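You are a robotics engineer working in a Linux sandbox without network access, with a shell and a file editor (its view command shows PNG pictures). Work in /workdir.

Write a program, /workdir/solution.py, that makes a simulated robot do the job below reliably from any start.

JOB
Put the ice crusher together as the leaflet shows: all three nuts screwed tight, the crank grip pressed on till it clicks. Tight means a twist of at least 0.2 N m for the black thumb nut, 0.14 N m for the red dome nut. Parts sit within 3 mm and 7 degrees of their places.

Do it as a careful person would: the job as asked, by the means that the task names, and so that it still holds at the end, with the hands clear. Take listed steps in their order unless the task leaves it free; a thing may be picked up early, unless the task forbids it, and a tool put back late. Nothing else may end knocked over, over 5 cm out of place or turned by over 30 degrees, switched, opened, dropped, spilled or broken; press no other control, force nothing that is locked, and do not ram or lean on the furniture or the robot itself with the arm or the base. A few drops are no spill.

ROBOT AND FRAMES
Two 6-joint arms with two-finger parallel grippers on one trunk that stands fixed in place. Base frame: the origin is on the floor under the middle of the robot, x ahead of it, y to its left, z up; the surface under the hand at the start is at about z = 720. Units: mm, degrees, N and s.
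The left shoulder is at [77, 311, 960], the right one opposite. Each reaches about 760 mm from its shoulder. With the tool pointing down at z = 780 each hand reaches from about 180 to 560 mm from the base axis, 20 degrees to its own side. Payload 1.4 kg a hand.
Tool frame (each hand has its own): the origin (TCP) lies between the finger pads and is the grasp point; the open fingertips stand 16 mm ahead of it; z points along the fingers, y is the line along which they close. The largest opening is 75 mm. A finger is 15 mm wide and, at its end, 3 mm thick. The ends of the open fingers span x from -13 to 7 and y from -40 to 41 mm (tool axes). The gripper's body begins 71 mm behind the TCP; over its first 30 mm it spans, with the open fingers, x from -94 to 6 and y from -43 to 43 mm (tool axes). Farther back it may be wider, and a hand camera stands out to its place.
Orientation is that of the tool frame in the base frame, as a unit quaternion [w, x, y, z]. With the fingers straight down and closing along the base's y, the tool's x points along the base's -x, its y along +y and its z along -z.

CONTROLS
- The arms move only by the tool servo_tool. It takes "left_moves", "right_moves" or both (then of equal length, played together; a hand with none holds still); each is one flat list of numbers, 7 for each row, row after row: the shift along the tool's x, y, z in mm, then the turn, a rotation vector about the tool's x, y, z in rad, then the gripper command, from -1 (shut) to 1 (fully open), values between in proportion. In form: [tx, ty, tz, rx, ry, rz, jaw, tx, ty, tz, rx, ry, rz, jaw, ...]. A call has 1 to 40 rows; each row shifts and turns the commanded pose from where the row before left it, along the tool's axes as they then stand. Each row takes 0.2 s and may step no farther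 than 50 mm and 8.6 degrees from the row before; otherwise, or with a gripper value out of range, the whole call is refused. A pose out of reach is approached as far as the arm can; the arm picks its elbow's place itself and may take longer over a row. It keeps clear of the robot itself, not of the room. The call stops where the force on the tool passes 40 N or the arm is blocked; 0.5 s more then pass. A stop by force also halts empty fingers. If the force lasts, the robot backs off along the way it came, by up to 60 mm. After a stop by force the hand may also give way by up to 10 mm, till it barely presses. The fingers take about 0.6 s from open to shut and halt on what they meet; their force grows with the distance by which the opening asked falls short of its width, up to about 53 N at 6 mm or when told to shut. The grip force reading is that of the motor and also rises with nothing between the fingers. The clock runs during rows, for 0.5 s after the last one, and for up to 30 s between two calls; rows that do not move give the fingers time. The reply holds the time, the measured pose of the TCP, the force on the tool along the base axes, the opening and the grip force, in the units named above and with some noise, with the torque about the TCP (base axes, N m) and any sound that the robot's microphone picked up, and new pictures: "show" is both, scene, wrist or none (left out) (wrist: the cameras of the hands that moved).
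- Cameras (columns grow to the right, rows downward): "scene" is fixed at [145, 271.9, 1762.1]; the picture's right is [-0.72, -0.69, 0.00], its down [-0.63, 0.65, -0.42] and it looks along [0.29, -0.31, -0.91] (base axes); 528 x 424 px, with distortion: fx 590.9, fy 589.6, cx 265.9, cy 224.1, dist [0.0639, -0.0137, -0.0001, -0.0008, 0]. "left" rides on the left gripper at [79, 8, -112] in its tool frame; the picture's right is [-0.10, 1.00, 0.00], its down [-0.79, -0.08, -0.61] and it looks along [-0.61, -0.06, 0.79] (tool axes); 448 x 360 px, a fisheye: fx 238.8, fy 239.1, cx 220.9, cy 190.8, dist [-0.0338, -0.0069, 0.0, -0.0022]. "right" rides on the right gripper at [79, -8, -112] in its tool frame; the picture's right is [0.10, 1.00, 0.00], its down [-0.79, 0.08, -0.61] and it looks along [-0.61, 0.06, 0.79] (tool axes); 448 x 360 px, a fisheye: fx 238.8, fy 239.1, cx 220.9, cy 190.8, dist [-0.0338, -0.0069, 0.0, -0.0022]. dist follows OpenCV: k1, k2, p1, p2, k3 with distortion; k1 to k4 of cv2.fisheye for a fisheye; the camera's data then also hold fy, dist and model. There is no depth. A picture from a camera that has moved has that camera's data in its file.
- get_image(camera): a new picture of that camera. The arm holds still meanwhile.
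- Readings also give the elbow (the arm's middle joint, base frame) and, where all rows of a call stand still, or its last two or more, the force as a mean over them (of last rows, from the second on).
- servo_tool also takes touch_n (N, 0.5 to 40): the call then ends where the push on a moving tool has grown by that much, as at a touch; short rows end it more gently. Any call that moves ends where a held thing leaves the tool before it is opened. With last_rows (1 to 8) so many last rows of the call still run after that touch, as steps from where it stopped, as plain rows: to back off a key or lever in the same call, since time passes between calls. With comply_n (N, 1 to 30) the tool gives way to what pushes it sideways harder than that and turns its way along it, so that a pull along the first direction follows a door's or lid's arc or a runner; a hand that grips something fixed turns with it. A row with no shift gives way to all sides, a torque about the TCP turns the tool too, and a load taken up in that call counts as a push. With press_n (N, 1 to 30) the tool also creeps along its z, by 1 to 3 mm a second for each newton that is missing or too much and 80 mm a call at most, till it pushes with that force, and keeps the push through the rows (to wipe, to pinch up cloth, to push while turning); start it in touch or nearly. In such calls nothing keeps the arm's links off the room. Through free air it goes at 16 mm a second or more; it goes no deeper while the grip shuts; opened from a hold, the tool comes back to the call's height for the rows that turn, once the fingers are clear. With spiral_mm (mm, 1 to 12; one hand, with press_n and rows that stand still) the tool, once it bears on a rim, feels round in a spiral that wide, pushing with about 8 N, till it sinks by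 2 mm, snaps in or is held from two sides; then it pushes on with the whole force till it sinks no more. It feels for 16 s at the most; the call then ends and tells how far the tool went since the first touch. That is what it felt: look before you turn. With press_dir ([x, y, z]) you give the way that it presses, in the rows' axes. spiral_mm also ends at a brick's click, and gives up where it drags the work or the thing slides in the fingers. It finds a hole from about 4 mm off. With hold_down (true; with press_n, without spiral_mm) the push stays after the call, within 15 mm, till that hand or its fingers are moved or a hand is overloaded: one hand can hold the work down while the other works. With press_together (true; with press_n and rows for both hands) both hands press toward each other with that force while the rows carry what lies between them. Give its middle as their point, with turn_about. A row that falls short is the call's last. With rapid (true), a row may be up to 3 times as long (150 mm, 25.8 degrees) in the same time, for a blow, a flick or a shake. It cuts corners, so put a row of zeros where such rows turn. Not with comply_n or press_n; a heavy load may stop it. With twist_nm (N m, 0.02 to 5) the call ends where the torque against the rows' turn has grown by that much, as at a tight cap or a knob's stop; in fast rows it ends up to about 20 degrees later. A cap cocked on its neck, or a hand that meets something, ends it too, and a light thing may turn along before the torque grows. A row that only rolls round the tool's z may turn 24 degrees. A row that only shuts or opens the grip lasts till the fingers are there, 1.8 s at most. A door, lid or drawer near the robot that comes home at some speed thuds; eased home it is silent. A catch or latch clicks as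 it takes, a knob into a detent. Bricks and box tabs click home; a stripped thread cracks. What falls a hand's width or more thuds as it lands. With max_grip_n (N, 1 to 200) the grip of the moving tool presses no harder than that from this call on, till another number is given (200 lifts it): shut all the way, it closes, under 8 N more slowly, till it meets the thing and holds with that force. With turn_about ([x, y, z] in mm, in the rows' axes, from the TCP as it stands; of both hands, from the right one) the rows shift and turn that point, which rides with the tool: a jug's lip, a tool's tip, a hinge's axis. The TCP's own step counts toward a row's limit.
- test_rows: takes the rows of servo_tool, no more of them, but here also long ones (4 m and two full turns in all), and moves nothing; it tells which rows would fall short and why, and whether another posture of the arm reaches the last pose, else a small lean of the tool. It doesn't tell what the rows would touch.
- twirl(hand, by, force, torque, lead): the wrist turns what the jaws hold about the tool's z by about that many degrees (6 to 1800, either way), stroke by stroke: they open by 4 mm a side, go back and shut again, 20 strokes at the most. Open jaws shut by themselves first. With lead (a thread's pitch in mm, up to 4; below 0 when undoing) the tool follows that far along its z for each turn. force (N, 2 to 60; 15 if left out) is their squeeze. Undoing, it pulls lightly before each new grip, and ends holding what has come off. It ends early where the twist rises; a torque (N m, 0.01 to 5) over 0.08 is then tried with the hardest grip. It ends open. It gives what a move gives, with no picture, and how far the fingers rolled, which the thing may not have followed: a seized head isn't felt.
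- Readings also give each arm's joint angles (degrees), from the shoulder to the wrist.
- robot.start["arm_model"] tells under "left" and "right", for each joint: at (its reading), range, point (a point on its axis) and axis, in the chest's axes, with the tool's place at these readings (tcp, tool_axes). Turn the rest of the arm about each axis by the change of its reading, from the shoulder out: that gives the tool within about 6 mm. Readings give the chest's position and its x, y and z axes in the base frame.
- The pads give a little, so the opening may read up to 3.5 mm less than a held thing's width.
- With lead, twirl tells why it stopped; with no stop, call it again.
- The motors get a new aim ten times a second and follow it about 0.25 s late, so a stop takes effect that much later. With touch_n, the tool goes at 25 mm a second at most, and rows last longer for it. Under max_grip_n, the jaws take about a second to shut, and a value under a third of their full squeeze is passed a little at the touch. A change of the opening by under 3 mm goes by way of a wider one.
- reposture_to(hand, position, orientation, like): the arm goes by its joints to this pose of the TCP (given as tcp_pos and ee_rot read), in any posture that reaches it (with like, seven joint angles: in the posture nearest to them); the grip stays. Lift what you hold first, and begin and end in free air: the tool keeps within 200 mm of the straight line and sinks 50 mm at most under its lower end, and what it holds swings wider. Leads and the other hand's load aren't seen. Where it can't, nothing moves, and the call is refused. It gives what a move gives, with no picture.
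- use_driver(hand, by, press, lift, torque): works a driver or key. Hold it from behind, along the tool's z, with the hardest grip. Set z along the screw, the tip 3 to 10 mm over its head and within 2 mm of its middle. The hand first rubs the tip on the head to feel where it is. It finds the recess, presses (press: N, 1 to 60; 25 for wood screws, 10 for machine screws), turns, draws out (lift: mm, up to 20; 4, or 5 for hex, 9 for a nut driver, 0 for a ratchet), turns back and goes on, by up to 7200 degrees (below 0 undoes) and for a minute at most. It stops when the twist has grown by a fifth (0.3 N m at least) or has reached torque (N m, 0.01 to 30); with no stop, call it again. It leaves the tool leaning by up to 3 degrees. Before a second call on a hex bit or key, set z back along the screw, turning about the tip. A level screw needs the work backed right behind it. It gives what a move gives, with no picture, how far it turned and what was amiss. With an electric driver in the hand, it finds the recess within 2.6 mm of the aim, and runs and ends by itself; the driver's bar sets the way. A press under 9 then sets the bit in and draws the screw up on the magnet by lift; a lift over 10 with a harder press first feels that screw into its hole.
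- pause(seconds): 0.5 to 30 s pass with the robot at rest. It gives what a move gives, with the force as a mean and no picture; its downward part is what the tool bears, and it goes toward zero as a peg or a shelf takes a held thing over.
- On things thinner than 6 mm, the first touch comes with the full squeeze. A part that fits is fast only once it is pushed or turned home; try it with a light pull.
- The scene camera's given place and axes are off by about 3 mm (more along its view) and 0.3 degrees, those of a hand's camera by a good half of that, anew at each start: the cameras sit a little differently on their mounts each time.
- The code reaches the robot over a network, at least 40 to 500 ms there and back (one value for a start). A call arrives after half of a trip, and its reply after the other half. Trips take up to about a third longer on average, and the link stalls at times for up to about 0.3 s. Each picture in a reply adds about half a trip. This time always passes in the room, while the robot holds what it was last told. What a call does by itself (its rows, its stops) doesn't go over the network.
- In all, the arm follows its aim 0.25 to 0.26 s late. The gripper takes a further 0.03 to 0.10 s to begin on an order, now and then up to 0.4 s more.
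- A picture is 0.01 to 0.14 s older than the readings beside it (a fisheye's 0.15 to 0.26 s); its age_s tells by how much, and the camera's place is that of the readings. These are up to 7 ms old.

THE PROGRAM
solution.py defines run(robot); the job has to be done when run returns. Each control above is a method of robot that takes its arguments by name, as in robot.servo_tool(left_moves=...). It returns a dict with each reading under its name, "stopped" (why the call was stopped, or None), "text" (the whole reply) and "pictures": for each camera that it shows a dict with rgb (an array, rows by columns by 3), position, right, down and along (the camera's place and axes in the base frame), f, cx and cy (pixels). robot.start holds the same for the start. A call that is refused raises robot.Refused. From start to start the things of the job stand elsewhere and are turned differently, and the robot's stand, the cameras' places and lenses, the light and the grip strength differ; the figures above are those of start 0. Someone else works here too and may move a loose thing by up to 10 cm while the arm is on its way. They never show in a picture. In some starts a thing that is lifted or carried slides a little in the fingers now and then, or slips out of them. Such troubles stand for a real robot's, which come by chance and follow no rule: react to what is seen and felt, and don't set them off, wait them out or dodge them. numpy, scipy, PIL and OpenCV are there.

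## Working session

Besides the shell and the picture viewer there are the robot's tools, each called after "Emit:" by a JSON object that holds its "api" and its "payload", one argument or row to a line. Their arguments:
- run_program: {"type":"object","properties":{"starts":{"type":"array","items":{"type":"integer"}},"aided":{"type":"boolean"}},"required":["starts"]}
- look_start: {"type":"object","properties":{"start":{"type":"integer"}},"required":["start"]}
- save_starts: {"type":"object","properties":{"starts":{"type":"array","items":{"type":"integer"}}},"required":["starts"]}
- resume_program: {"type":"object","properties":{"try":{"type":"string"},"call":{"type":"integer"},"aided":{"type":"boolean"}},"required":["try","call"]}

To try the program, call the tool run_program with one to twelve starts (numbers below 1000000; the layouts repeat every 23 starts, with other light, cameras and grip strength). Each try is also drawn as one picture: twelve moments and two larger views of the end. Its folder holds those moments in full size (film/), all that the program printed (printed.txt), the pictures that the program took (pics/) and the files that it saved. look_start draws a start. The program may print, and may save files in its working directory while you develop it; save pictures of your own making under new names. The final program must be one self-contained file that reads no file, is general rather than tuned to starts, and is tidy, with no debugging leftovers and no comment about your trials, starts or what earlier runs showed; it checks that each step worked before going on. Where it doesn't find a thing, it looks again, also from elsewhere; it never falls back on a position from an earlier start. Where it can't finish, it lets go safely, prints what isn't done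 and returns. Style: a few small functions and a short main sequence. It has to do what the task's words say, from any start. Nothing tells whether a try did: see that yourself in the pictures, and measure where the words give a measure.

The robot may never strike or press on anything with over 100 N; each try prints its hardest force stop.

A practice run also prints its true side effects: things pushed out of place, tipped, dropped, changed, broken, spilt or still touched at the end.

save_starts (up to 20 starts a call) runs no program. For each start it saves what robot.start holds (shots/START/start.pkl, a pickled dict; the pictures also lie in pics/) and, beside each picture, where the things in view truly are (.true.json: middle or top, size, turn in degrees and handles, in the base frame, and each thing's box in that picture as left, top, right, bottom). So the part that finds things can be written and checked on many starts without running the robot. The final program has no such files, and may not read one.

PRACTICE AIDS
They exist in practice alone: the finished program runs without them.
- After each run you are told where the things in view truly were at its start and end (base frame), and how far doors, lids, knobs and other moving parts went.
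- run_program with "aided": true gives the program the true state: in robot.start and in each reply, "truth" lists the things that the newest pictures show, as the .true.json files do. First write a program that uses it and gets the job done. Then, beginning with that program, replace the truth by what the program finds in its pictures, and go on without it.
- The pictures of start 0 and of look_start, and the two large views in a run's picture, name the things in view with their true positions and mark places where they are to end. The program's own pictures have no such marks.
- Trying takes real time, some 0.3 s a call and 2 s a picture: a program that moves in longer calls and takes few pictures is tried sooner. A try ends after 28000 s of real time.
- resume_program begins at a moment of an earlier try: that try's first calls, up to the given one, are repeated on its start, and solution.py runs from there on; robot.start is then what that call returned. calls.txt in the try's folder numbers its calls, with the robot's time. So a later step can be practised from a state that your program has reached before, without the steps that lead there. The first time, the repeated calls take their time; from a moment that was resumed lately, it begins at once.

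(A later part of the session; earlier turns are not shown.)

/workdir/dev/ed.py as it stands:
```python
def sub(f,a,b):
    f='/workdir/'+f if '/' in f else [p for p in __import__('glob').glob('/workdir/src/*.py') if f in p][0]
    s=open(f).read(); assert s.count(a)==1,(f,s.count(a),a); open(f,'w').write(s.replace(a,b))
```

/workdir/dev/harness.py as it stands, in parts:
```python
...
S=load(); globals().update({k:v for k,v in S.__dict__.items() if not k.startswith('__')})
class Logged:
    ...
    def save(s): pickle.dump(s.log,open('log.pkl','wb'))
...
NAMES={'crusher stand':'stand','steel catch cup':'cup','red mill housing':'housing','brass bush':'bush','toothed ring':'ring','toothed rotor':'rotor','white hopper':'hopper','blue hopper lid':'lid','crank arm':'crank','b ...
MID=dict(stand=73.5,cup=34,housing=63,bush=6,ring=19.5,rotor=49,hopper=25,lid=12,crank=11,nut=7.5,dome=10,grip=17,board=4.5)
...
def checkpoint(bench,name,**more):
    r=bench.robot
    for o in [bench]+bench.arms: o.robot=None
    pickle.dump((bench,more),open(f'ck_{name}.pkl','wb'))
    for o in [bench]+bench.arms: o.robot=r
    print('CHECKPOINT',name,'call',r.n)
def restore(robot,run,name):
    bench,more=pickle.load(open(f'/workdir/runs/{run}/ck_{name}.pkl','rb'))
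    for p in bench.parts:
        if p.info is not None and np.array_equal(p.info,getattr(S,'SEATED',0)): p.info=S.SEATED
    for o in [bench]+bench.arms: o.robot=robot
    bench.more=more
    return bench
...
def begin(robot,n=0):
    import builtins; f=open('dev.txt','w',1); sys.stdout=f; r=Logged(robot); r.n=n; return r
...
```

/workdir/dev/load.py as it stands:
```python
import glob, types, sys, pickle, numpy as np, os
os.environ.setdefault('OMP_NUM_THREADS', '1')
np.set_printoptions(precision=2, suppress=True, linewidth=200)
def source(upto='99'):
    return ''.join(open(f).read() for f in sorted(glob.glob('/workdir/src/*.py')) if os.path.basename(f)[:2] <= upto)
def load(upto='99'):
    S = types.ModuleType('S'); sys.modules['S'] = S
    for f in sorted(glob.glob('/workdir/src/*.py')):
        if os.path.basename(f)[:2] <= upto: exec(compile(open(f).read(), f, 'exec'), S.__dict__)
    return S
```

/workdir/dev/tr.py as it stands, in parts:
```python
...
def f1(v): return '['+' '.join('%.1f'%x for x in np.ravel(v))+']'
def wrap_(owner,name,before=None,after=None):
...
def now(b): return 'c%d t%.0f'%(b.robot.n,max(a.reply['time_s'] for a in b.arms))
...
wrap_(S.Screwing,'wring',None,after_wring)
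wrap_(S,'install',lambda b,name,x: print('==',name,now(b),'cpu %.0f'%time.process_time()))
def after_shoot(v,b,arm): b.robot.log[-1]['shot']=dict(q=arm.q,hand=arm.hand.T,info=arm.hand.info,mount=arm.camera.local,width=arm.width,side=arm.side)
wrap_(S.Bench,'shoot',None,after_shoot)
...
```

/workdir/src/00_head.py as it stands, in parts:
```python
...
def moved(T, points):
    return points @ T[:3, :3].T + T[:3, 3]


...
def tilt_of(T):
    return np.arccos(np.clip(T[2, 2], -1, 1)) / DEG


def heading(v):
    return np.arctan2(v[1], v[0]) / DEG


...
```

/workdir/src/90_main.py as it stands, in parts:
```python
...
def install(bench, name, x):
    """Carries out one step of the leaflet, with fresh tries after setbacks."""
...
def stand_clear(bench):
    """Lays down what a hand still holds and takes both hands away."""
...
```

```bash
cd /workdir; python3 - <<'E'
import sys; sys.path.insert(0,'dev')
from ed import sub
sub('dev/harness.py',"""        if p.info is not None and np.array_equal(p.info,getattr(S,'SEATED',0)): p.info=S.SEATED
""","""        for k in ('SEATED','FLAT','LEANING','SWIVELS','IN_HAND'):
            if p.info is not None and np.array_equal(p.info,getattr(S,k)): p.info=getattr(S,k)
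""")
sub('dev/harness.py',"    print('CHECKPOINT',name,'call',r.n)\n","")
sub('dev/tr.py',"""wrap_(S,'install',lambda b,name,x: print('==',name,now(b),'cpu %.0f'%time.process_time()))
""","""def before_install(b,name,x):
    k=list(STEPS).index((name,x)); print('==',k,name,now(b),'cpu %.0f'%time.process_time()); b.results=None; checkpoint(b,k); b.robot.save()
wrap_(S,'install',before_install)
def all_truth(b):
    out={}
    for e in b.robot.log:
        for t in e['rep'].get('truth') or []:
            if t['name'] in NAMES: out.setdefault(NAMES[t['name']],[]).append(t)
    return out
def after_detect(r,b,views,p):
    if sys._getframe(2).f_code.co_name=='survey' and r: return
    print(' detect',p.name,r,now(b),f1(p.T[:3,3]),'tilt %.0f'%tilt_of(p.T),'best %.2f'%max([f.support for f in b.results]+[0]))
wrap_(S,'detect',None,after_detect)
def after_survey(r,b):
    T=all_truth(b); s=' survey '+now(b)
    for p in b.parts:
        c=moved(p.T,np.array([31.5*(p.name=='crank'),0,MID[p.name]])); t=min(T.get(p.name,[])[::-1],key=lambda t:np.linalg.norm(t['centre']-c),default=None)
        s+=' %s %s'%(p.name,'LOST' if p not in b.known else '?' if not t else '%.0f'%np.linalg.norm(t['centre']-c)+(' (tilt %.0f/%.0f)'%(t['tilt'],tilt_of(p.T)))*bool(t['tilt']>3 or tilt_of(p.T)>3))
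    print(s)
wrap_(S,'survey',None,after_survey)
wrap_(S,'set_down',lambda b,arm,T: print(' set_down',arm.load.name,now(b),f1(T[:3,3]),'pitch %.0f'%(180-tilt_of(T))))
wrap_(S,'drag',lambda b,st,berth: print(' drag',now(b),f1(st.T[:2,3]),'%.0f'%heading(st.T[:2,0]),'to',f1(berth[:2,3]),'%.0f'%heading(berth[:2,0])))
wrap_(S,'search',lambda b,p: print(' search',p.name,now(b)))
def whole(robot):
    robot=begin(robot)
    try: S.run(robot)
    except Exception:
        import traceback; traceback.print_exc(file=sys.stdout); raise
    finally: robot.save()
def onward(robot,run,k,call,upto=12):
    robot=begin(robot,call); b=restore(robot,run,k)
    try:
        for step in STEPS[k:upto]: S.install(b,*step)
        print('done')
    except Setback as e: print('Stopped',e)
    except Exception:
        import traceback; traceback.print_exc(file=sys.stdout); raise
    finally: robot.save()
    S.stand_clear(b); robot.save()
""")
E
cat > solution.py <<'E'
import sys; sys.path.insert(0,'/workdir/dev')
from tr import *
run=whole
E
python3 -c "import solution"
```

```text
(no output)
```

Emit:
{"api": "run_program", "payload": {
  "starts": [23,24,26,27,28,31],
  "aided": true
}}

```text
start 23: the program ran to its end; ended at 1385 s after 571 calls; force stops 0; side effects: none; picture: runs/028_start23/film.png
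truly, at the start (base frame, mm): crusher stand middle [482.0, 14.0, 803.0], turned -90.0 degrees; steel catch cup middle [540.0, 184.0, 763.0], turned 3.0 degrees; red mill housing middle [467.0, 259.0, 792.0], turned 0.0 degrees; brass bush middle [618.0, 175.0, 726.0], turned -36.0 degrees; toothed ring middle [326.0, 73.0, 748.0], turned 4.0 degrees; toothed rotor middle [596.0, 11.0, 769.0], turned -100.0 degrees; white hopper middle [467.0, -231.0, 754.0], turned 0.0 degrees; blue hopper lid middle [347.0, -151.0, 741.0], turned 180.0 degrees; crank arm middle [263.0, -52.0, 738.0], turned 124.0 degrees; black thumb nut middle [333.0, -17.0, 736.0], turned -151.0 degrees; black thumb nut middle [427.0, 160.0, 736.0], turned 49.0 degrees; red dome nut middle [236.0, -173.0, 730.0], turned 64.0 degrees; black crank grip middle [587.0, 120.0, 737.0], turned -174.0 degrees; crusher parts board middle [422.0, 14.0, 724.0], turned -90.0 degrees; teal t-shirt middle [490.0, 478.0, 734.0]
truly, at the end (base frame, mm): crusher stand middle [446.0, 26.0, 803.0], turned -67.0 degrees; steel catch cup middle [446.0, 26.0, 779.0], turned 27.0 degrees; red mill housing middle [445.0, 26.0, 882.0], turned -67.0 degrees; toothed ring middle [445.0, 26.0, 842.0], turned -17.0 degrees; toothed rotor middle [445.0, 26.0, 886.0], turned -106.0 degrees; white hopper middle [498.0, 137.0, 770.0], turned 47.0 degrees; blue hopper lid middle [347.0, -151.0, 741.0], turned 180.0 degrees; crank arm middle [262.0, -52.0, 738.0], turned 123.0 degrees; black thumb nut middle [333.0, -17.0, 736.0], turned -151.0 degrees; black thumb nut middle [427.0, 160.0, 736.0], turned 49.0 degrees; red dome nut middle [236.0, -173.0, 730.0], turned 64.0 degrees; black crank grip middle [587.0, 120.0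, 737.0], turned -174.0 degrees; folded teal t-shirt middle [402.0, -485.0, 749.0], turned 1.0 degrees; folded teal t-shirt middle [397.0, -467.0, 729.0], turned -1.0 degrees; teal t-shirt middle [490.0, 478.0, 734.0]

start 24: the program ran to its end; ended at 2924 s after 1277 calls; force stops 0; side effects: none; picture: runs/028_start24/film.png
truly, at the start (base frame, mm): crusher stand middle [482.0, -36.0, 803.0], turned -90.0 degrees; steel catch cup middle [333.0, 194.0, 763.0], turned 16.0 degrees; red mill housing middle [467.0, 209.0, 792.0], turned 0.0 degrees; brass bush middle [472.0, 149.0, 735.0], turned 129.0 degrees; toothed ring middle [287.0, 351.0, 739.0], turned 69.0 degrees; toothed rotor middle [529.0, 115.0, 778.0], turned 99.0 degrees; white hopper middle [467.0, -281.0, 754.0], turned 0.0 degrees; blue hopper lid middle [300.0, -187.0, 741.0], turned 19.0 degrees; crank arm middle [278.0, -45.0, 740.0], turned 154.0 degrees; black thumb nut middle [606.0, -154.0, 728.0], turned -31.0 degrees; black thumb nut middle [611.0, -36.0, 728.0], turned 95.0 degrees; red dome nut middle [391.0, -105.0, 739.0], turned -17.0 degrees; black crank grip middle [407.0, 42.0, 746.0], turned -128.0 degrees; crusher parts board middle [422.0, -36.0, 724.0], turned -90.0 degrees; folded teal t-shirt middle [402.0, -535.0, 749.0], turned 1.0 degrees; folded teal t-shirt middle [397.0, -517.0, 729.0], turned -1.0 degrees
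truly, at the end (base frame, mm): crusher stand middle [483.0, -37.0, 803.0], turned -90.0 degrees; steel catch cup middle [483.0, -37.0, 779.0], turned -30.0 degrees; red mill housing middle [482.0, -38.0, 882.0], turned -90.0 degrees; white hopper middle [482.0, -36.0, 878.0], turned 90.0 degrees; blue hopper lid middle [482.0, -37.0, 909.0], turned 50.0 degrees; crank arm middle [481.0, -7.0, 935.0], turned 91.0 degrees; black thumb nut middle [482.0, -115.0, 872.0], turned -44.0 degrees; black thumb nut middle [483.0, 41.0, 872.0], turned 124.0 degrees; red dome nut middle [482.0, -38.0, 946.0], turned -16.0 degrees; black crank grip middle [481.0, 26.0, 950.0], turned -157.0 degrees; folded teal t-shirt middle [402.0, -535.0, 749.0], turned 1.0 degrees; folded teal t-shirt middle [397.0, -517.0, 729.0], turned -1.0 degrees; teal t-shirt middle [490.0, 428.0, 734.0]

start 26: the program ran to its end; ended at 1119 s after 507 calls; force stops 0; side effects: none; picture: runs/028_start26/film.png
truly, at the start (base frame, mm): crusher stand middle [457.0, -366.0, 803.0], turned -135.0 degrees; steel catch cup middle [504.0, -180.0, 763.0], turned -123.0 degrees; red mill housing middle [651.0, -273.0, 792.0], turned 142.0 degrees; brass bush middle [395.0, -280.0, 735.0], turned 68.0 degrees; toothed ring middle [509.0, -58.0, 748.0], turned 99.0 degrees; toothed rotor middle [442.0, -237.0, 778.0], turned 15.0 degrees; white hopper middle [350.0, -527.0, 754.0], turned -32.0 degrees; blue hopper lid middle [245.0, -387.0, 741.0], turned 135.0 degrees; crank arm middle [315.0, -223.0, 740.0], turned 145.0 degrees; black thumb nut middle [350.0, -330.0, 736.0], turned 146.0 degrees; black thumb nut middle [565.0, -469.0, 728.0], turned -65.0 degrees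; red dome nut middle [178.0, -371.0, 739.0], turned 116.0 degrees; black crank grip middle [397.0, -89.0, 737.0], turned -135.0 degrees; crusher parts board middle [415.0, -324.0, 724.0], turned -135.0 degrees; folded teal t-shirt middle [48.0, -662.0, 749.0], turned -44.0 degrees; folded teal t-shirt middle [56.0, -646.0, 729.0], turned -46.0 degrees
truly, at the end (base frame, mm): crusher stand middle [457.0, -366.0, 803.0], turned -135.0 degrees; steel catch cup middle [456.0, -366.0, 779.0], turned -168.0 degrees; red mill housing middle [457.0, -366.0, 882.0], turned 45.0 degrees; toothed ring middle [457.0, -366.0, 842.0], turned 54.0 degrees; toothed rotor middle [457.0, -366.0, 886.0], turned 7.0 degrees; white hopper middle [458.0, -366.0, 878.0], turned 45.0 degrees; blue hopper lid middle [245.0, -387.0, 741.0], turned 135.0 degrees; crank arm middle [315.0, -223.0, 740.0], turned 145.0 degrees; black thumb nut middle [495.0, -318.0, 878.0], turned -67.0 degrees; black thumb nut middle [565.0, -469.0, 728.0], turned -65.0 degrees; red dome nut middle [179.0, -370.0, 739.0], turned 116.0 degrees; black crank grip middle [397.0, -89.0, 737.0], turned -135.0 degrees; crusher parts board middle [415.0, -324.0, 724.0], turned -135.0 degrees; folded teal t-shirt middle [48.0, -662.0, 749.0], turned -44.0 degrees; folded teal t-shirt middle [56.0, -646.0, 729.0], turned -46.0 degrees

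start 27: the program ran to its end; ended at 3644 s after 1523 calls; force stops 0; side effects: none; picture: runs/028_start27/film.png
truly, at the start (base frame, mm): crusher stand middle [501.0, 22.0, 803.0], turned -113.0 degrees; steel catch cup middle [283.0, 193.0, 763.0], turned -95.0 degrees; red mill housing middle [417.0, 259.0, 792.0], turned 0.0 degrees; brass bush middle [572.0, 176.0, 726.0], turned 69.0 degrees; toothed ring middle [203.0, 279.0, 745.0], turned 139.0 degrees; toothed rotor middle [467.0, 169.0, 778.0], turned 180.0 degrees; white hopper middle [417.0, -231.0, 754.0], turned 0.0 degrees; blue hopper lid middle [340.0, -95.0, 741.0], turned 1.0 degrees; crank arm middle [360.0, 84.0, 740.0], turned 117.0 degrees; black thumb nut middle [187.0, -95.0, 728.0], turned -169.0 degrees; black thumb nut middle [208.0, 43.0, 732.0], turned 89.0 degrees; red dome nut middle [189.0, -228.0, 730.0], turned 129.0 degrees; black crank grip middle [203.0, 119.0, 737.0], turned 75.0 degrees; crusher parts board middle [372.0, 14.0, 724.0], turned -90.0 degrees; teal t-shirt middle [440.0, 478.0, 734.0]; folded teal t-shirt middle [352.0, -485.0, 749.0], turned 1.0 degrees
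truly, at the end (base frame, mm): crusher stand middle [446.0, 48.0, 803.0], turned -86.0 degrees; steel catch cup middle [446.0, 48.0, 779.0], turned -76.0 degrees; red mill housing middle [446.0, 47.0, 882.0], turned -86.0 degrees; white hopper middle [445.0, 49.0, 878.0], turned 94.0 degrees; blue hopper lid middle [445.0, 48.0, 909.0], turned 18.0 degrees; crank arm middle [445.0, 78.0, 935.0], turned 90.0 degrees; black thumb nut middle [441.0, 126.0, 872.0], turned 3.0 degrees; black thumb nut middle [451.0, -30.0, 872.0], turned -144.0 degrees; red dome nut middle [446.0, 47.0, 946.0], turned -106.0 degrees; black crank grip middle [445.0, 111.0, 950.0], turned 24.0 degrees; folded teal t-shirt middle [352.0, -485.0, 749.0], turned 1.0 degrees; folded teal t-shirt middle [347.0, -467.0, 729.0], turned -1.0 degrees; teal t-shirt middle [440.0, 478.0, 734.0]

start 28: the program ran to its end; ended at 5610 s after 2282 calls; force stops 0; side effects: none; picture: runs/028_start28/film.png
truly, at the start (base frame, mm): crusher stand middle [482.0, 14.0, 803.0], turned -90.0 degrees; steel catch cup middle [597.0, 96.0, 758.0], turned 79.0 degrees; red mill housing middle [467.0, 259.0, 792.0], turned 0.0 degrees; brass bush middle [333.0, -64.0, 735.0], turned 111.0 degrees; toothed ring middle [247.0, 221.0, 744.0], turned 2.0 degrees; toothed rotor middle [401.0, 181.0, 778.0], turned -98.0 degrees; white hopper middle [467.0, -231.0, 754.0], turned 0.0 degrees; blue hopper lid middle [347.0, -151.0, 741.0], turned 180.0 degrees; crank arm middle [301.0, -24.0, 740.0], turned -176.0 degrees; black thumb nut middle [609.0, 175.0, 728.0], turned 76.0 degrees; black thumb nut middle [235.0, -118.0, 727.0], turned -122.0 degrees; red dome nut middle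 [252.0, -209.0, 730.0], turned 78.0 degrees; black crank grip middle [309.0, 87.0, 746.0], turned -108.0 degrees; crusher parts board middle [422.0, 14.0, 724.0], turned -90.0 degrees; folded teal t-shirt middle [402.0, -485.0, 749.0], turned 1.0 degrees; folded teal t-shirt middle [397.0, -467.0, 729.0], turned -1.0 degrees
truly, at the end (base frame, mm): crusher stand middle [485.0, 13.0, 803.0], turned -90.0 degrees; steel catch cup middle [486.0, 13.0, 779.0], turned 80.0 degrees; red mill housing middle [484.0, 12.0, 882.0], turned -90.0 degrees; white hopper middle [485.0, 12.0, 878.0], turned 90.0 degrees; blue hopper lid middle [485.0, 12.0, 909.0], turned -149.0 degrees; crank arm middle [486.0, 42.0, 935.0], turned 87.0 degrees; black thumb nut middle [485.0, 91.0, 872.0], turned 10.0 degrees; black thumb nut middle [485.0, -65.0, 872.0], turned -100.0 degrees; red dome nut middle [484.0, 12.0, 946.0], turned 172.0 degrees; black crank grip middle [488.0, 75.0, 950.0], turned -91.0 degrees; folded teal t-shirt middle [402.0, -485.0, 749.0], turned 1.0 degrees; folded teal t-shirt middle [397.0, -467.0, 729.0], turned -1.0 degrees; teal t-shirt middle [490.0, 478.0, 734.0]

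start 31: the program ran to its end; ended at 2822 s after 1181 calls; force stops 0; side effects: none; picture: runs/028_start31/film.png
truly, at the start (base frame, mm): crusher stand middle [428.0, -124.0, 803.0], turned 49.0 degrees; steel catch cup middle [427.0, 130.0, 763.0], turned -144.0 degrees; red mill housing middle [590.0, -24.0, 792.0], turned 132.0 degrees; brass bush middle [393.0, 200.0, 726.0], turned 131.0 degrees; toothed ring middle [466.0, 247.0, 745.0], turned 82.0 degrees; toothed rotor middle [274.0, 15.0, 778.0], turned -156.0 degrees; white hopper middle [238.0, -281.0, 754.0], turned -45.0 degrees; blue hopper lid middle [210.0, -140.0, 741.0], turned 135.0 degrees; crank arm middle [349.0, -28.0, 740.0], turned 118.0 degrees; black thumb nut middle [360.0, -383.0, 728.0], turned -109.0 degrees; black thumb nut middle [173.0, -20.0, 728.0], turned 146.0 degrees; red dome nut middle [426.0, -258.0, 735.0], turned -160.0 degrees; black crank grip middle [568.0, -158.0, 737.0], turned 100.0 degrees; crusher parts board middle [379.0, -76.0, 724.0], turned -135.0 degrees; leaflet middle [607.0, -341.0, 853.0], turned -136.0 degrees; teal t-shirt middle [254.0, -655.0, 733.0]
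truly, at the end (base frame, mm): crusher stand middle [428.0, -124.0, 803.0], turned 49.0 degrees; steel catch cup middle [428.0, -123.0, 779.0], turned -156.0 degrees; red mill housing middle [427.0, -124.0, 882.0], turned 49.0 degrees; toothed rotor middle [426.0, -123.0, 886.0], turned 177.0 degrees; white hopper middle [427.0, -123.0, 878.0], turned 49.0 degrees; blue hopper lid middle [427.0, -123.0, 909.0], turned -131.0 degrees; crank arm middle [408.0, -148.0, 935.0], turned -127.0 degrees; black thumb nut middle [376.0, -182.0, 872.0], turned -106.0 degrees; black thumb nut middle [479.0, -65.0, 872.0], turned 135.0 degrees; red dome nut middle [427.0, -124.0, 946.0], turned -107.0 degrees; black crank grip middle [388.0, -174.0, 950.0], turned 104.0 degrees; teal t-shirt middle [254.0, -655.0, 733.0]; folded teal t-shirt middle [12.0, -415.0, 749.0], turned -44.0 degrees; folded teal t-shirt middle [21.0, -399.0, 729.0], turned -46.0 degrees; leaflet middle [607.0, -341.0, 853.0], turned -136.0 degrees
```

```bash
cd /workdir; cat > dev/sum.sh <<'E'
#!/bin/bash
cd /workdir; for d in runs/$1_start*; do echo "### $d"; grep -E '^(==|Setback|Stopped|The ice| survey| drag|Traceback|[A-Za-z]*Error| search)' $d/dev.txt | sed -E 's/^== ([0-9]+) ([a-z]+) c([0-9]+) t([0-9]+) cpu ([0-9]+)/[\1 \2 c\3 t\4]/' | tr '\n' ' ' | cut -c1-${2:-2500}; echo; done
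E
chmod +x dev/sum.sh; dev/sum.sh 028
```

```text
### runs/028_start23
 survey c44 t128 stand 1 cup 1 housing 1 bush 468 ring 2 rotor 0 hopper 4 nut 1 nut 3 lid 3 crank 3 (tilt 14/14) dome 3 grip 0 [0 cup c44 t128] [1 housing c83 t233] Setback: the housing is not where it should be.  search housing c100 t270 Setback: no free way for the left hand. [2 bush c161 t421] Setback: the bush is not where it should be. Setback: the bush is not where it should be. Setback: the bush does not go on. Setback: stopped in row 16 (right hand): the arm was blocked; the commanded pose is now the measured one. Setback: the bush is not where it should be.  search stand c314 t802  search bush c330 t841 [3 ring c371 t931] [4 rotor c399 t993] [5 hopper c427 t1055] Setback: the hopper is not where it should be.  search hopper c440 t1084 Setback: the hopper is not where it should be.  search hopper c466 t1145 Setback: the hopper is not where it should be. Setback: the hopper is not where it should be. Setback: the hopper is not where it should be. Setback: the hopper is not where it should be. Setback: the hopper is not where it should be. Stopped: the hopper could not be fitted. Not done: hopper, nut, nut, lid, crank, dome, grip. 

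### runs/028_start24
 survey c44 t119 stand 6 cup 5 housing 6 bush 6 ring 8 rotor 5 hopper 7 nut 6 nut 5 lid 7 crank 8 (tilt 1/6) dome 7 grip 7 [0 cup c44 t119] [1 housing c74 t195] [2 bush c110 t280] Setback: the left arm fell short. Setback: the fingers missed the bush. Setback: the bush does not go on. [3 ring c289 t649] [4 rotor c323 t713] [5 hopper c389 t869] [6 nut c421 t944] Setback: the nut does not go on. [7 nut c748 t1672] [8 lid c899 t2072] Setback: the lid does not sit right. [9 crank c978 t2236] [10 dome c1038 t2367] [11 grip c1240 t2848] The ice crusher is put together. 

### runs/028_start26
 survey c40 t109 stand 3 cup 5 housing 0 bush 3 ring 5 rotor 2 hopper 4 nut 3 nut 4 lid 4 crank 5 dome 7 grip 4 [0 cup c40 t109] [1 housing c71 t186] Setback: the housing does not go on. [2 bush c230 t565] Setback: no free way for the right hand. [3 ring c272 t646] [4 rotor c297 t691] Setback: the rotor is not where it should be. [5 hopper c337 t774] [6 nut c363 t830] Setback: no free way for the right hand. Setback: the nut does not sit right. Setback: the nut is not where it should be. Setback: the nut is not where it should be. Setback: the nut is not where it should be. Setback: the nut is not where it should be. Setback: the nut is not where it should be. Stopped: the nut could not be fitted. Not done: nut, nut, lid, crank, dome, grip. 

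### runs/028_start27
 survey c46 t141 stand 2 cup 4 housing 4 bush 4 ring 5 (tilt 11/9) rotor 6 hopper 2 nut 3 nut 3 (tilt 90/90) lid 2 crank 3 dome 2 grip 4 [0 cup c46 t141]  drag c85 t225 [499.3 21.4] 68 to [431.0 13.2] 90 Setback: the stand is not where it should be.  search stand c109 t285  drag c125 t326 [488.8 17.6] 63 to [431.0 13.2] 90 [1 housing c169 t460] [2 bush c197 t523] [3 ring c223 t584] [4 rotor c303 t762] [5 hopper c339 t851] [6 nut c379 t948] [7 nut c568 t1467] [8 lid c744 t1961] [9 crank c773 t2029] Setback: the crank does not go on. [10 dome c1256 t2969] [11 grip c1454 t3476] Setback: the left arm fell short. The ice crusher is put together. 

### runs/028_start28
 survey c44 t134 stand 4 cup 4 (tilt 12/11) housing 3 bush 4 ring 2 (tilt 10/11) rotor 0 hopper 5 nut 3 nut 4 (tilt 180/178) lid 4 crank 4 dome 3 grip 2 [0 cup c44 t134] Setback: the cup is not where it should be. [1 housing c96 t291] [2 bush c123 t355] [3 ring c144 t399] [4 rotor c185 t487] Setback: the rotor is not where it should be. [5 hopper c243 t633] [6 nut c280 t722] [7 nut c459 t1170] [8 lid c682 t1717] [9 crank c710 t1777] Setback: the crank does not go on. Setback: the crank does not go on. Setback: the crank does not go on. Setback: the crank does not go on. [10 dome c1897 t4654] Setback: the dome does not go on. Setback: the dome is not where it should be.  search dome c2028 t4973 [11 grip c2230 t5482] The ice crusher is put together. 

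### runs/028_start31
 survey c44 t128 stand 6 cup 4 housing 7 bush 3 ring 1 (tilt 11/10) rotor 4 hopper 4 nut 8 nut 3 lid 2 crank 5 dome 6 (tilt 27/24) grip 6 [0 cup c44 t128] [1 housing c88 t239] [2 bush c157 t400] [3 ring c189 t468] [4 rotor c216 t524] [5 hopper c248 t602] [6 nut c304 t738] [7 nut c566 t1306] [8 lid c724 t1731] [9 crank c753 t1792] [10 dome c979 t2329] [11 grip c1138 t2734] The ice crusher is put together. 
```

```bash
cd /workdir; python3 - <<'E'
import pickle,glob,collections,os,time
import numpy as np
for d in sorted(glob.glob('runs/028*')):
    L=pickle.load(open(d+'/log.pkl','rb')); c=collections.defaultdict(lambda:[0,0,0]); t=0
    for e in L:
        c[e['call']][0]+=1; c[e['call']][1]+=e['real']
        if 'time_s' in e['rep']: c[e['call']][2]+=e['rep']['time_s']-t; t=e['rep']['time_s']
    print(d,{k:(v[0],round(v[1]),round(v[2])) for k,v in c.items()},time.strftime('%H:%M',time.gmtime(os.path.getmtime(d+'/ck_0.pkl'))),time.strftime('%H:%M',time.gmtime(os.path.getmtime(d+'/log.pkl'))))
    print('   ',[(os.path.basename(f)[3:-4],time.strftime('%H:%M',time.gmtime(os.path.getmtime(f)))) for f in sorted(glob.glob(d+'/ck_*'),key=os.path.getmtime)])
E
grep -h '^==' runs/028_start31/dev.txt; uptime; nproc; free -m
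```

```text
runs/028_start23 {'servo_tool': (304, 1207, 1201), 'reposture_to': (149, 151, 184), 'get_image': (118, 169, 0)} 00:33 01:01
    [('0', '00:33'), ('1', '00:36'), ('2', '00:41'), ('3', '00:54'), ('4', '00:55'), ('5', '00:56')]
runs/028_start24 {'servo_tool': (926, 3471, 2761), 'reposture_to': (167, 133, 162), 'get_image': (184, 237, 0)} 00:33 01:39
    [('0', '00:33'), ('1', '00:35'), ('2', '00:38'), ('3', '00:49'), ('4', '00:50'), ('5', '00:55'), ('6', '00:56'), ('7', '01:13'), ('8', '01:22'), ('9', '01:25'), ('10', '01:28'), ('11', '01:38')]
runs/028_start26 {'servo_tool': (300, 1204, 1012), 'reposture_to': (94, 88, 107), 'get_image': (113, 148, 0)} 00:33 00:59
    [('0', '00:33'), ('1', '00:35'), ('2', '00:48'), ('3', '00:50'), ('4', '00:51'), ('5', '00:53'), ('6', '00:54')]
runs/028_start27 {'servo_tool': (1092, 3979, 3411), 'reposture_to': (195, 221, 233), 'get_image': (236, 367, 0)} 00:34 01:54
    [('0', '00:34'), ('1', '00:42'), ('2', '00:43'), ('3', '00:46'), ('4', '00:50'), ('5', '00:51'), ('6', '00:53'), ('7', '01:03'), ('8', '01:13'), ('9', '01:14'), ('10', '01:42'), ('11', '01:51')]
runs/028_start28 {'servo_tool': (1711, 7203, 5342), 'reposture_to': (237, 307, 268), 'get_image': (334, 512, 0)} 00:33 02:52
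    [('0', '00:33'), ('1', '00:38'), ('2', '00:39'), ('3', '00:40'), ('4', '00:43'), ('5', '00:48'), ('6', '00:50'), ('7', '01:00'), ('8', '01:10'), ('9', '01:11'), ('10', '02:31'), ('11', '02:48')]
runs/028_start31 {'servo_tool': (888, 3332, 2701), 'reposture_to': (125, 102, 121), 'get_image': (168, 226, 0)} 00:34 01:37
    [('0', '00:34'), ('1', '00:37'), ('2', '00:42'), ('3', '00:43'), ('4', '00:46'), ('5', '00:48'), ('6', '00:51'), ('7', '01:03'), ('8', '01:12'), ('9', '01:13'), ('10', '01:27'), ('11', '01:35')]
== 0 cup c44 t128 cpu 77
== 1 housing c88 t239 cpu 119
== 2 bush c157 t400 cpu 133
== 3 ring c189 t468 cpu 141
== 4 rotor c216 t524 cpu 148
== 5 hopper c248 t602 cpu 159
== 6 nut c304 t738 cpu 175
== 7 nut c566 t1306 cpu 214
== 8 lid c724 t1731 cpu 232
== 9 crank c753 t1792 cpu 237
== 10 dome c979 t2329 cpu 273
== 11 grip c1138 t2734 cpu 287
 02:58:20 up  8:16,  0 users,  load average: 0.00, 0.02, 0.04
2
               total        used        free      shared  buff/cache   available
Mem:            3987         392        3610          13         210        3594
Swap:              0           0           0
```

```bash
cd /workdir; cut -c1-170 runs/028_start23/dev.txt | grep -v 'look_over' | head -150
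```

```text
 detect nut True c41 t118 [426.0 159.2 729.0] tilt 0 best 0.80
 detect nut True c44 t128 [332.9 -19.8 729.0] tilt 0 best 0.86
 survey c44 t128 stand 1 cup 1 housing 1 bush 468 ring 2 rotor 0 hopper 4 nut 1 nut 3 lid 3 crank 3 (tilt 14/14) dome 3 grip 0
== 0 cup c44 t128 cpu 79
 take cup c44 t128 left pitch 30 at [539.8 184.8 729.6] q [-13.  42.  94.  14.  -3.   2.]
  look c49 t166 glance l cup sup 0.81 d[0.3 -1.3 0.4 -0.5 -0.5 0.0] err[-1.9 0.6 0.9] tilt 0/1
  look c51 t169 glance l cup sup 0.67 d[-0.4 -0.8 0.8 -0.4 0.0 0.0] err[-2.0 0.8 1.1] tilt 0/0
  look c55 t176 glance l cup sup 0.55 d[0.3 -0.8 1.1 0.1 -0.4 0.0] err[-1.8 -0.3 0.5] tilt 0/1
  width 56.3
  look c58 t181 look<approach l cup sup 0.42 d[-0.1 0.2 0.2 0.3 0.0 -0.0] err[0.3 -0.7 1.1] tilt 1/0 st 0.54[0.9 -0.8]
  q [-35.  43.  81.  29.   8. -18.]
  look c64 t190 look<hover l cup sup 0.42 d[-0.2 -0.2 0.1 0.0 0.1 0.0] err[-0.0 -0.4 0.4] tilt 0/0 st 0.53[0.9 -0.7]
   lean [2.2 -3.5] rise -0.9
  look c71 t206 look<peck l cup sup 0.51 d[-0.2 0.2 -0.0 -0.0 0.2 -0.0] err[0.8 -0.9 0.7] tilt 2/1 st 0.58[1.0 -0.8]
   touch [1.8 -2.1]
   lean [1.1 -0.4] rise -2.1
   lean [1.1 -0.2] rise -4.8
   lowered 1.9
  look c83 t233 check_seat<release l cup sup 0.60 d[-0.2 -0.2 0.6 0.2 -0.1 -0.0] err[-0.3 -0.6 0.6] tilt 0/0 st 0.54[0.9 -0.8]
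== 1 housing c83 t233 cpu 108
 take housing c83 t233 left pitch 30 at [466.1 259.0 729.0] q [-10.  31. 108.  24.  22. -52.]
  look c86 t241 glance l housing sup 0.04 d[-0.7 4.6 0.0 0.0 0.0 -1.3] err[51.4 19.7 0.0] tilt 0/0 yaw 2
Setback: the housing is not where it should be.
  look c95 t259 glance r stand sup 0.50 d[0.3 -0.3 0.0 -0.0 -0.0 0.2] err[0.6 -1.1 -0.4] tilt 0/0
  look c100 t270 glance l housing sup 0.08 d[4.9 3.5 0.0 -0.0 0.0 -2.0] err[57.0 18.5 0.0] tilt 0/0 yaw 1
 search housing c100 t270
 detect housing True c109 t283 [411.5 244.0 729.0] tilt 0 best 0.53
 take housing c109 t283 left pitch 30 at [411.5 244.0 729.0] q [-13.  20. 126.  11.  17. -37.]
Setback: no free way for the left hand.
  look c116 t318 glance r stand sup 0.49 d[-0.2 0.1 0.0 0.0 -0.0 0.0] err[0.7 -1.0 -0.5] tilt 0/0
  look c119 t323 glance r housing sup 0.57 d[0.4 0.1 -0.0 0.0 -0.0 -0.2] err[-2.1 -0.0 -0.0] tilt 0/0 yaw 1
 take housing c119 t323 left pitch 30 at [411.9 244.0 729.0] q [-13.  20. 126.  11.  17. -37.]
  look c124 t341 glance l housing sup 0.55 d[-0.5 -0.2 -0.0 0.0 -0.0 0.1] err[-2.6 -0.2 -0.0] tilt 0/0 yaw 1
  look c126 t343 glance l housing sup 0.54 d[0.1 -0.0 -0.0 0.0 0.0 0.0] err[-2.5 -0.3 -0.0] tilt 0/0 yaw 1
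  look c133 t354 glance l housing sup 0.51 d[0.9 0.5 -0.6 0.1 -0.5 -0.4] err[-1.7 -0.2 -1.1] tilt 0/0 yaw 0
  width 7.4
  look c136 t362 look<approach l housing sup 0.41 d[0.1 -0.1 -0.0 0.4 -0.0 -0.2] err[-0.2 -1.3 -0.2] tilt 0/1 yaw -0 st 0.53[0.1 -0.4]
  q [-31.  39.  59.  56. -15.  24.]
  look c142 t371 look<hover l housing sup 0.45 d[0.2 0.0 -0.1 0.5 -0.1 -0.2] err[-0.4 -1.4 -0.2] tilt 1/0 yaw -0 st 0.52[0.0 -1.0]
   lean [1.6 -0.0 1.6 -0.0] rise 0.1
  look c149 t387 look<peck l housing sup 0.45 d[0.8 0.3 0.0 0.8 -0.5 -0.4] err[0.1 -1.4 -0.9] tilt 1/1 yaw -0 st 0.55[-0.0 -1.2]
   zig [1.6 1.2 2.6 1.2] rise 0.9
   lean [0.3 -0.2 0.6 -0.2] rise 0.0
  look c155 t405 look<peck l housing sup 0.45 d[0.8 0.2 0.1 0.8 -0.6 -0.5] err[0.1 -1.0 -0.5] tilt 1/0 yaw -0 st 0.54[-0.1 -1.2]
   zig [0.0 -0.1 0.9 -0.1] rise -3.5
   lean [0.2 0.1 1.2 0.1] rise -12.0
   lowered 1.4
  look c161 t421 check_seat<release l housing sup 0.37 d[-0.2 0.4 0.3 -0.2 0.5 0.3] err[-0.6 -0.9 0.3] tilt 0/0 yaw 1 st 0.39[-0.3 -0.7]
== 2 bush c161 t421 cpu 149
 take bush c161 t421 right pitch 42 at [390.3 -233.6 729.0] q [ 11.  25. 155. -45.   4.  -4.]
  look c166 t436 glance r bush sup 0.19 d[2.6 -4.0 -0.0 -0.0 0.0 0.0] err[-231.7 -411.3 9.0] tilt 0/0
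  look c168 t439 glance r bush sup 0.15 d[-0.2 -1.5 -0.0 -0.0 -0.0 0.0] err[-233.3 -411.1 9.0] tilt 0/0
Setback: the bush is not where it should be.
  look c177 t458 glance l stand sup 0.48 d[-0.2 0.7 0.0 -0.0 0.0 0.0] err[0.3 -0.5 -0.5] tilt 0/0
  look c182 t470 glance r bush sup 0.28 d[-1.9 3.8 0.0 -0.0 -0.0 -0.0] err[-227.9 -409.3 9.0] tilt 0/0
 take bush c182 t470 right pitch 30 at [390.1 -234.3 729.0] q [ 15.  23. 143. -19.  -6.  12.]
  look c185 t478 glance r bush sup 0.20 d[-0.4 0.7 0.0 -0.0 -0.0 -0.0] err[-227.2 -408.9 9.0] tilt 0/0
  look c187 t481 glance r bush sup 0.13 d[2.6 -4.1 -0.0 0.0 0.0 0.0] err[-231.3 -411.5 9.0] tilt 0/0
Setback: the bush is not where it should be.
  look c196 t499 glance l stand sup 0.49 d[0.1 0.3 0.0 -0.0 0.0 0.0] err[0.5 -0.6 -0.5] tilt 0/0
  look c201 t510 glance r bush sup 0.30 d[0.0 0.2 -0.0 -0.0 -0.0 -0.0] err[-227.0 -408.9 9.0] tilt 0/0
 take bush c201 t510 right pitch 52 at [390.9 -233.9 729.0] q [ 11.  33. 162. -71.   4.  -3.]
  look c204 t520 glance r bush sup 0.17 d[1.9 -4.6 -0.0 0.0 0.0 0.0] err[-231.6 -410.8 9.0] tilt 0/0
  look c206 t524 glance r bush sup 0.23 d[0.5 -1.6 -0.0 0.0 0.0 0.0] err[-233.3 -411.4 9.0] tilt 0/0
  look c210 t530 glance r bush sup 0.22 d[1.3 0.3 0.6 0.2 0.8 0.0] err[-237.4 -413.8 49.3] tilt 0/1
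  width 23.4
  look c213 t538 look<approach r bush sup 0.48 d[-0.0 0.0 0.0 0.0 0.0 0.0] err[-136.9 -163.8 238.0] tilt 0/9 st 0.39[0.2 -0.7]
  q [40. 19. 94. 14. -7.  5.]
  look c219 t546 look<hover r bush sup 0.66 d[-0.3 0.8 -0.2 -0.8 -0.4 -0.0] err[-134.3 -162.2 228.0] tilt 0/1 st 0.51[0.5 -1.1]
   lean [1.3 -0.8] rise -0.7
  look c225 t559 look<peck r bush sup 0.61 d[-0.2 0.6 -0.2 -0.5 -0.2 -0.0] err[-136.7 -161.4 225.8] tilt 0/2 st 0.49[0.4 -1.3]
   touch [0.8 -1.3]
   zig [0.0 -1.6] rise 1.0
   lean [0.2 -1.7] rise 0.7
  look c234 t583 look<peck r bush sup 0.59 d[-0.0 0.1 0.0 -0.4 -0.2 -0.0] err[-135.0 -161.0 225.9] tilt 0/2 st 0.50[0.5 -0.9]
   zig [-1.0 -0.9] rise 1.1
   lean [-0.2 -0.5] rise 0.7
  look c243 t608 look<peck r bush sup 0.60 d[-0.0 0.1 0.0 -0.4 -0.3 -0.0] err[-134.7 -162.0 226.0] tilt 0/2 st 0.49[0.4 -0.8]
   zig [-0.9 0.1] rise 1.1
   lean [-0.8 0.1] rise 1.2
  look c248 t622 look<peck r bush sup 0.61 d[-0.0 0.1 0.0 -0.4 -0.2 -0.0] err[-134.4 -161.7 226.0] tilt 0/2 st 0.49[0.8 -1.1]
   zig [-0.8 -0.5] rise 1.2
   lean [-0.2 -1.0] rise 0.9
  look c254 t639 look<peck r bush sup 0.62 d[-0.0 0.1 0.0 -0.5 -0.2 -0.0] err[-134.8 -161.1 225.9] tilt 0/2 st 0.49[0.9 -0.7]
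   zig [-0.1 -0.7] rise 1.0
   lean [0.5 -1.0] rise 0.5
  look c260 t657 look<peck r bush sup 0.63 d[-0.0 0.1 0.1 -0.5 -0.1 -0.0] err[-135.2 -160.9 225.9] tilt 0/2 st 0.47[1.0 -0.8]
   zig [0.3 -1.1] rise 1.1
   lean [-0.1 0.3] rise 1.1
  look c266 t674 look<peck r bush sup 0.66 d[0.0 0.1 0.1 -0.6 -0.2 -0.0] err[-134.8 -161.8 225.9] tilt 0/3 st 0.49[1.0 -0.9]
   zig [-0.1 -0.2] rise 1.1
   lean [0.8 0.7] rise 1.0
  look c275 t698 look<peck r bush sup 0.63 d[-0.1 0.1 0.1 -0.5 -0.2 -0.0] err[-135.6 -162.6 225.9] tilt 0/3 st 0.48[1.1 -0.7]
   zig [1.0 0.9] rise 0.9
   lean [-0.3 -0.7] rise 0.7
  look c282 t716 look<peck r bush sup 0.65 d[0.0 0.0 0.2 -0.7 -0.2 -0.0] err[-134.7 -160.7 226.1] tilt 0/3 st 0.50[1.3 -0.9]
   zig [0.2 -1.3] rise 1.2
   lean [0.8 -0.6] rise 1.3
  look c289 t736 look<peck r bush sup 0.63 d[-0.1 0.0 0.2 -0.7 -0.3 -0.0] err[-135.5 -160.8 226.0] tilt 0/4 st 0.50[1.0 -0.9]
   zig [0.8 -1.4] rise 1.0
Setback: the bush does not go on.
 set_down bush c294 t749 [361.0 10.4 748.5] pitch 52
  ! follow c295 stopped in row 16 (right hand): the arm was blocked; the commanded pose is now the measured one
Setback: stopped in row 16 (right hand): the arm was blocked; the commanded pose is now the measured one.
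 set_down bush c299 t759 [362.7 7.4 748.5] pitch 52
  look c302 t765 set_down r bush sup 0.30 d[-0.0 0.1 4.8 -0.9 -0.4 0.0] err[-193.9 -116.2 140.4] tilt 0/13
  ! follow c303 stopped in row 14 (right hand): the arm was blocked; the commanded pose is now the measured one
  ! follow c304 stopped in row 40 (right hand): the arm was blocked; the commanded pose is now the measured one
  look c307 t783 glance r bush sup 0.00 d[0.0 0.0 0.0 0.0 0.0 0.0] err[-192.0 -108.9 9.0] tilt 0/0
Setback: the bush is not where it should be.
  look c314 t802 glance l stand sup 0.04 d[-2.2 5.4 0.0 -0.0 -0.0 -2.1] err[42.4 -10.6 -0.5] tilt 0/0
 search stand c314 t802
 detect stand True c327 t832 [446.3 24.6 729.0] tilt 0 best 0.49
  look c330 t841 glance l bush sup 0.00 d[0.0 0.0 0.0 0.0 0.0 0.0] err[-192.0 -108.9 9.0] tilt 0/0
 search bush c330 t841
 detect bush True c343 t874 [616.5 175.8 720.0] tilt 0 best 0.55
 take bush c343 t874 left pitch 42 at [616.5 175.8 720.0] q [-11.  59.  83.  -2.  -4.   2.]
  look c346 t883 glance l bush sup 0.59 d[0.3 1.2 -0.0 0.0 0.0 -0.0] err[-0.3 0.4 -0.0] tilt 0/0
  look c348 t886 glance l bush sup 0.36 d[-0.2 -1.0 -0.0 0.0 -0.0 0.0] err[-1.4 0.6 -0.0] tilt 0/0
  look c354 t895 glance l bush sup 0.42 d[0.4 0.8 0.6 -0.9 0.1 -0.0] err[-0.0 0.9 0.8] tilt 0/1
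  width 17.5
  look c357 t901 look<approach l bush sup 0.55 d[0.0 0.1 -0.2 -0.6 0.2 0.0] err[-0.3 -1.1 1.1] tilt 0/1 st 0.42[-1.3 -1.3]
  q [-34.  16.  94.  28.  -4.   2.]
  look c360 t905 look<hover l bush sup 0.54 d[-0.2 0.0 -0.1 -0.1 0.1 0.0] err[0.1 -1.9 0.6] tilt 1/0 st 0.43[-1.6 -1.4]
   lean [-0.8 -0.6] rise -5.4
   lean [0.1 -0.6] rise -14.9
   lowered 51.3
  look c371 t931 check_seat<release l bush sup 0.22 d[-0.1 0.1 0.6 -0.3 -0.2 0.0] err[-0.7 -0.6 0.6] tilt 0/0 st 0.44[-1.8 -1.1]
== 3 ring c371 t931 cpu 201
 take ring c371 t931 right pitch 42 at [325.2 71.0 729.0] q [ 55.  33. 122. -22.   4.  -4.]
  look c376 t949 glance r ring sup 0.88 d[0.5 -0.7 -0.0 0.0 0.0 0.0] err[-1.4 -2.5 0.5] tilt 0/0
  look c378 t952 glance r ring sup 0.70 d[0.8 0.4 -0.0 -0.0 -0.0 -0.0] err[-1.0 -3.3 0.5] tilt 0/0
  look c382 t959 glance r ring sup 0.73 d[-0.9 0.8 -0.6 -0.1 -0.9 -0.0] err[-0.2 -2.0 -0.8] tilt 0/1
  width 58.2
  look c385 t967 look<approach r ring sup 0.68 d[-0.5 0.1 0.5 0.6 0.9 -0.0] err[-0.3 -1.7 0.7] tilt 1/1 st 0.42[-1.2 -1.2]
  q [42. 20. 84. 31. -0.  2.]
  look c392 t979 look<hover r ring sup 0.68 d[-0.3 -0.1 0.4 0.5 0.8 -0.0] err[0.4 -1.1 0.7] tilt 0/0 st 0.48[0.1 -1.0]
   lean [1.3 2.0] rise -3.0
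   lean [1.0 2.0] rise -13.1
   lowered 8.1
  look c399 t993 check_seat<release r ring sup 0.75 d[0.1 -0.0 1.0 0.1 0.4 0.0] err[0.0 -1.4 1.0] tilt 0/1 st 0.51[-0.7 -1.4]
== 4 rotor c399 t993 cpu 210
 take rotor c399 t993 left pitch 42 at [595.9 10.5 720.0] q [-27.  61.  66.  11.  -4.   1.]
  look c404 t1010 glance l rotor sup 0.20 d[0.7 0.2 0.0 -0.0 0.0 0.0] err[0.1 -1.2 0.0] tilt 0/0
  look c406 t1013 glance l rotor sup 0.30 d[-1.3 -0.5 -0.0 -0.0 -0.0 -0.0] err[-0.5 0.1 -0.0] tilt 0/0
  look c413 t1024 glance l rotor sup 0.38 d[0.2 -0.0 -0.1 -0.3 0.0 -0.0] err[-0.1 0.7 0.4] tilt 0/0
  width 17.4
  look c416 t1030 look<approach l rotor sup 0.36 d[-0.2 -0.0 -0.0 -0.2 0.3 -0.0] err[-2.1 0.8 0.8] tilt 1/0 st 0.50[-0.7 -1.4]
  q [-34.  16.  83.  39.  -4.   2.]
  look c419 t1035 look<hover l rotor sup 0.38 d[0.2 -0.0 -0.0 -0.5 0.3 -0.0] err[-1.2 0.2 1.0] tilt 1/0 st 0.48[-0.8 -1.1]
```

```bash
cd /workdir; python3 dev/ovl.py 028_start23 166,182,206,210,219,302 half=110 raw=0 cols=3
```

```text
(no output)
```

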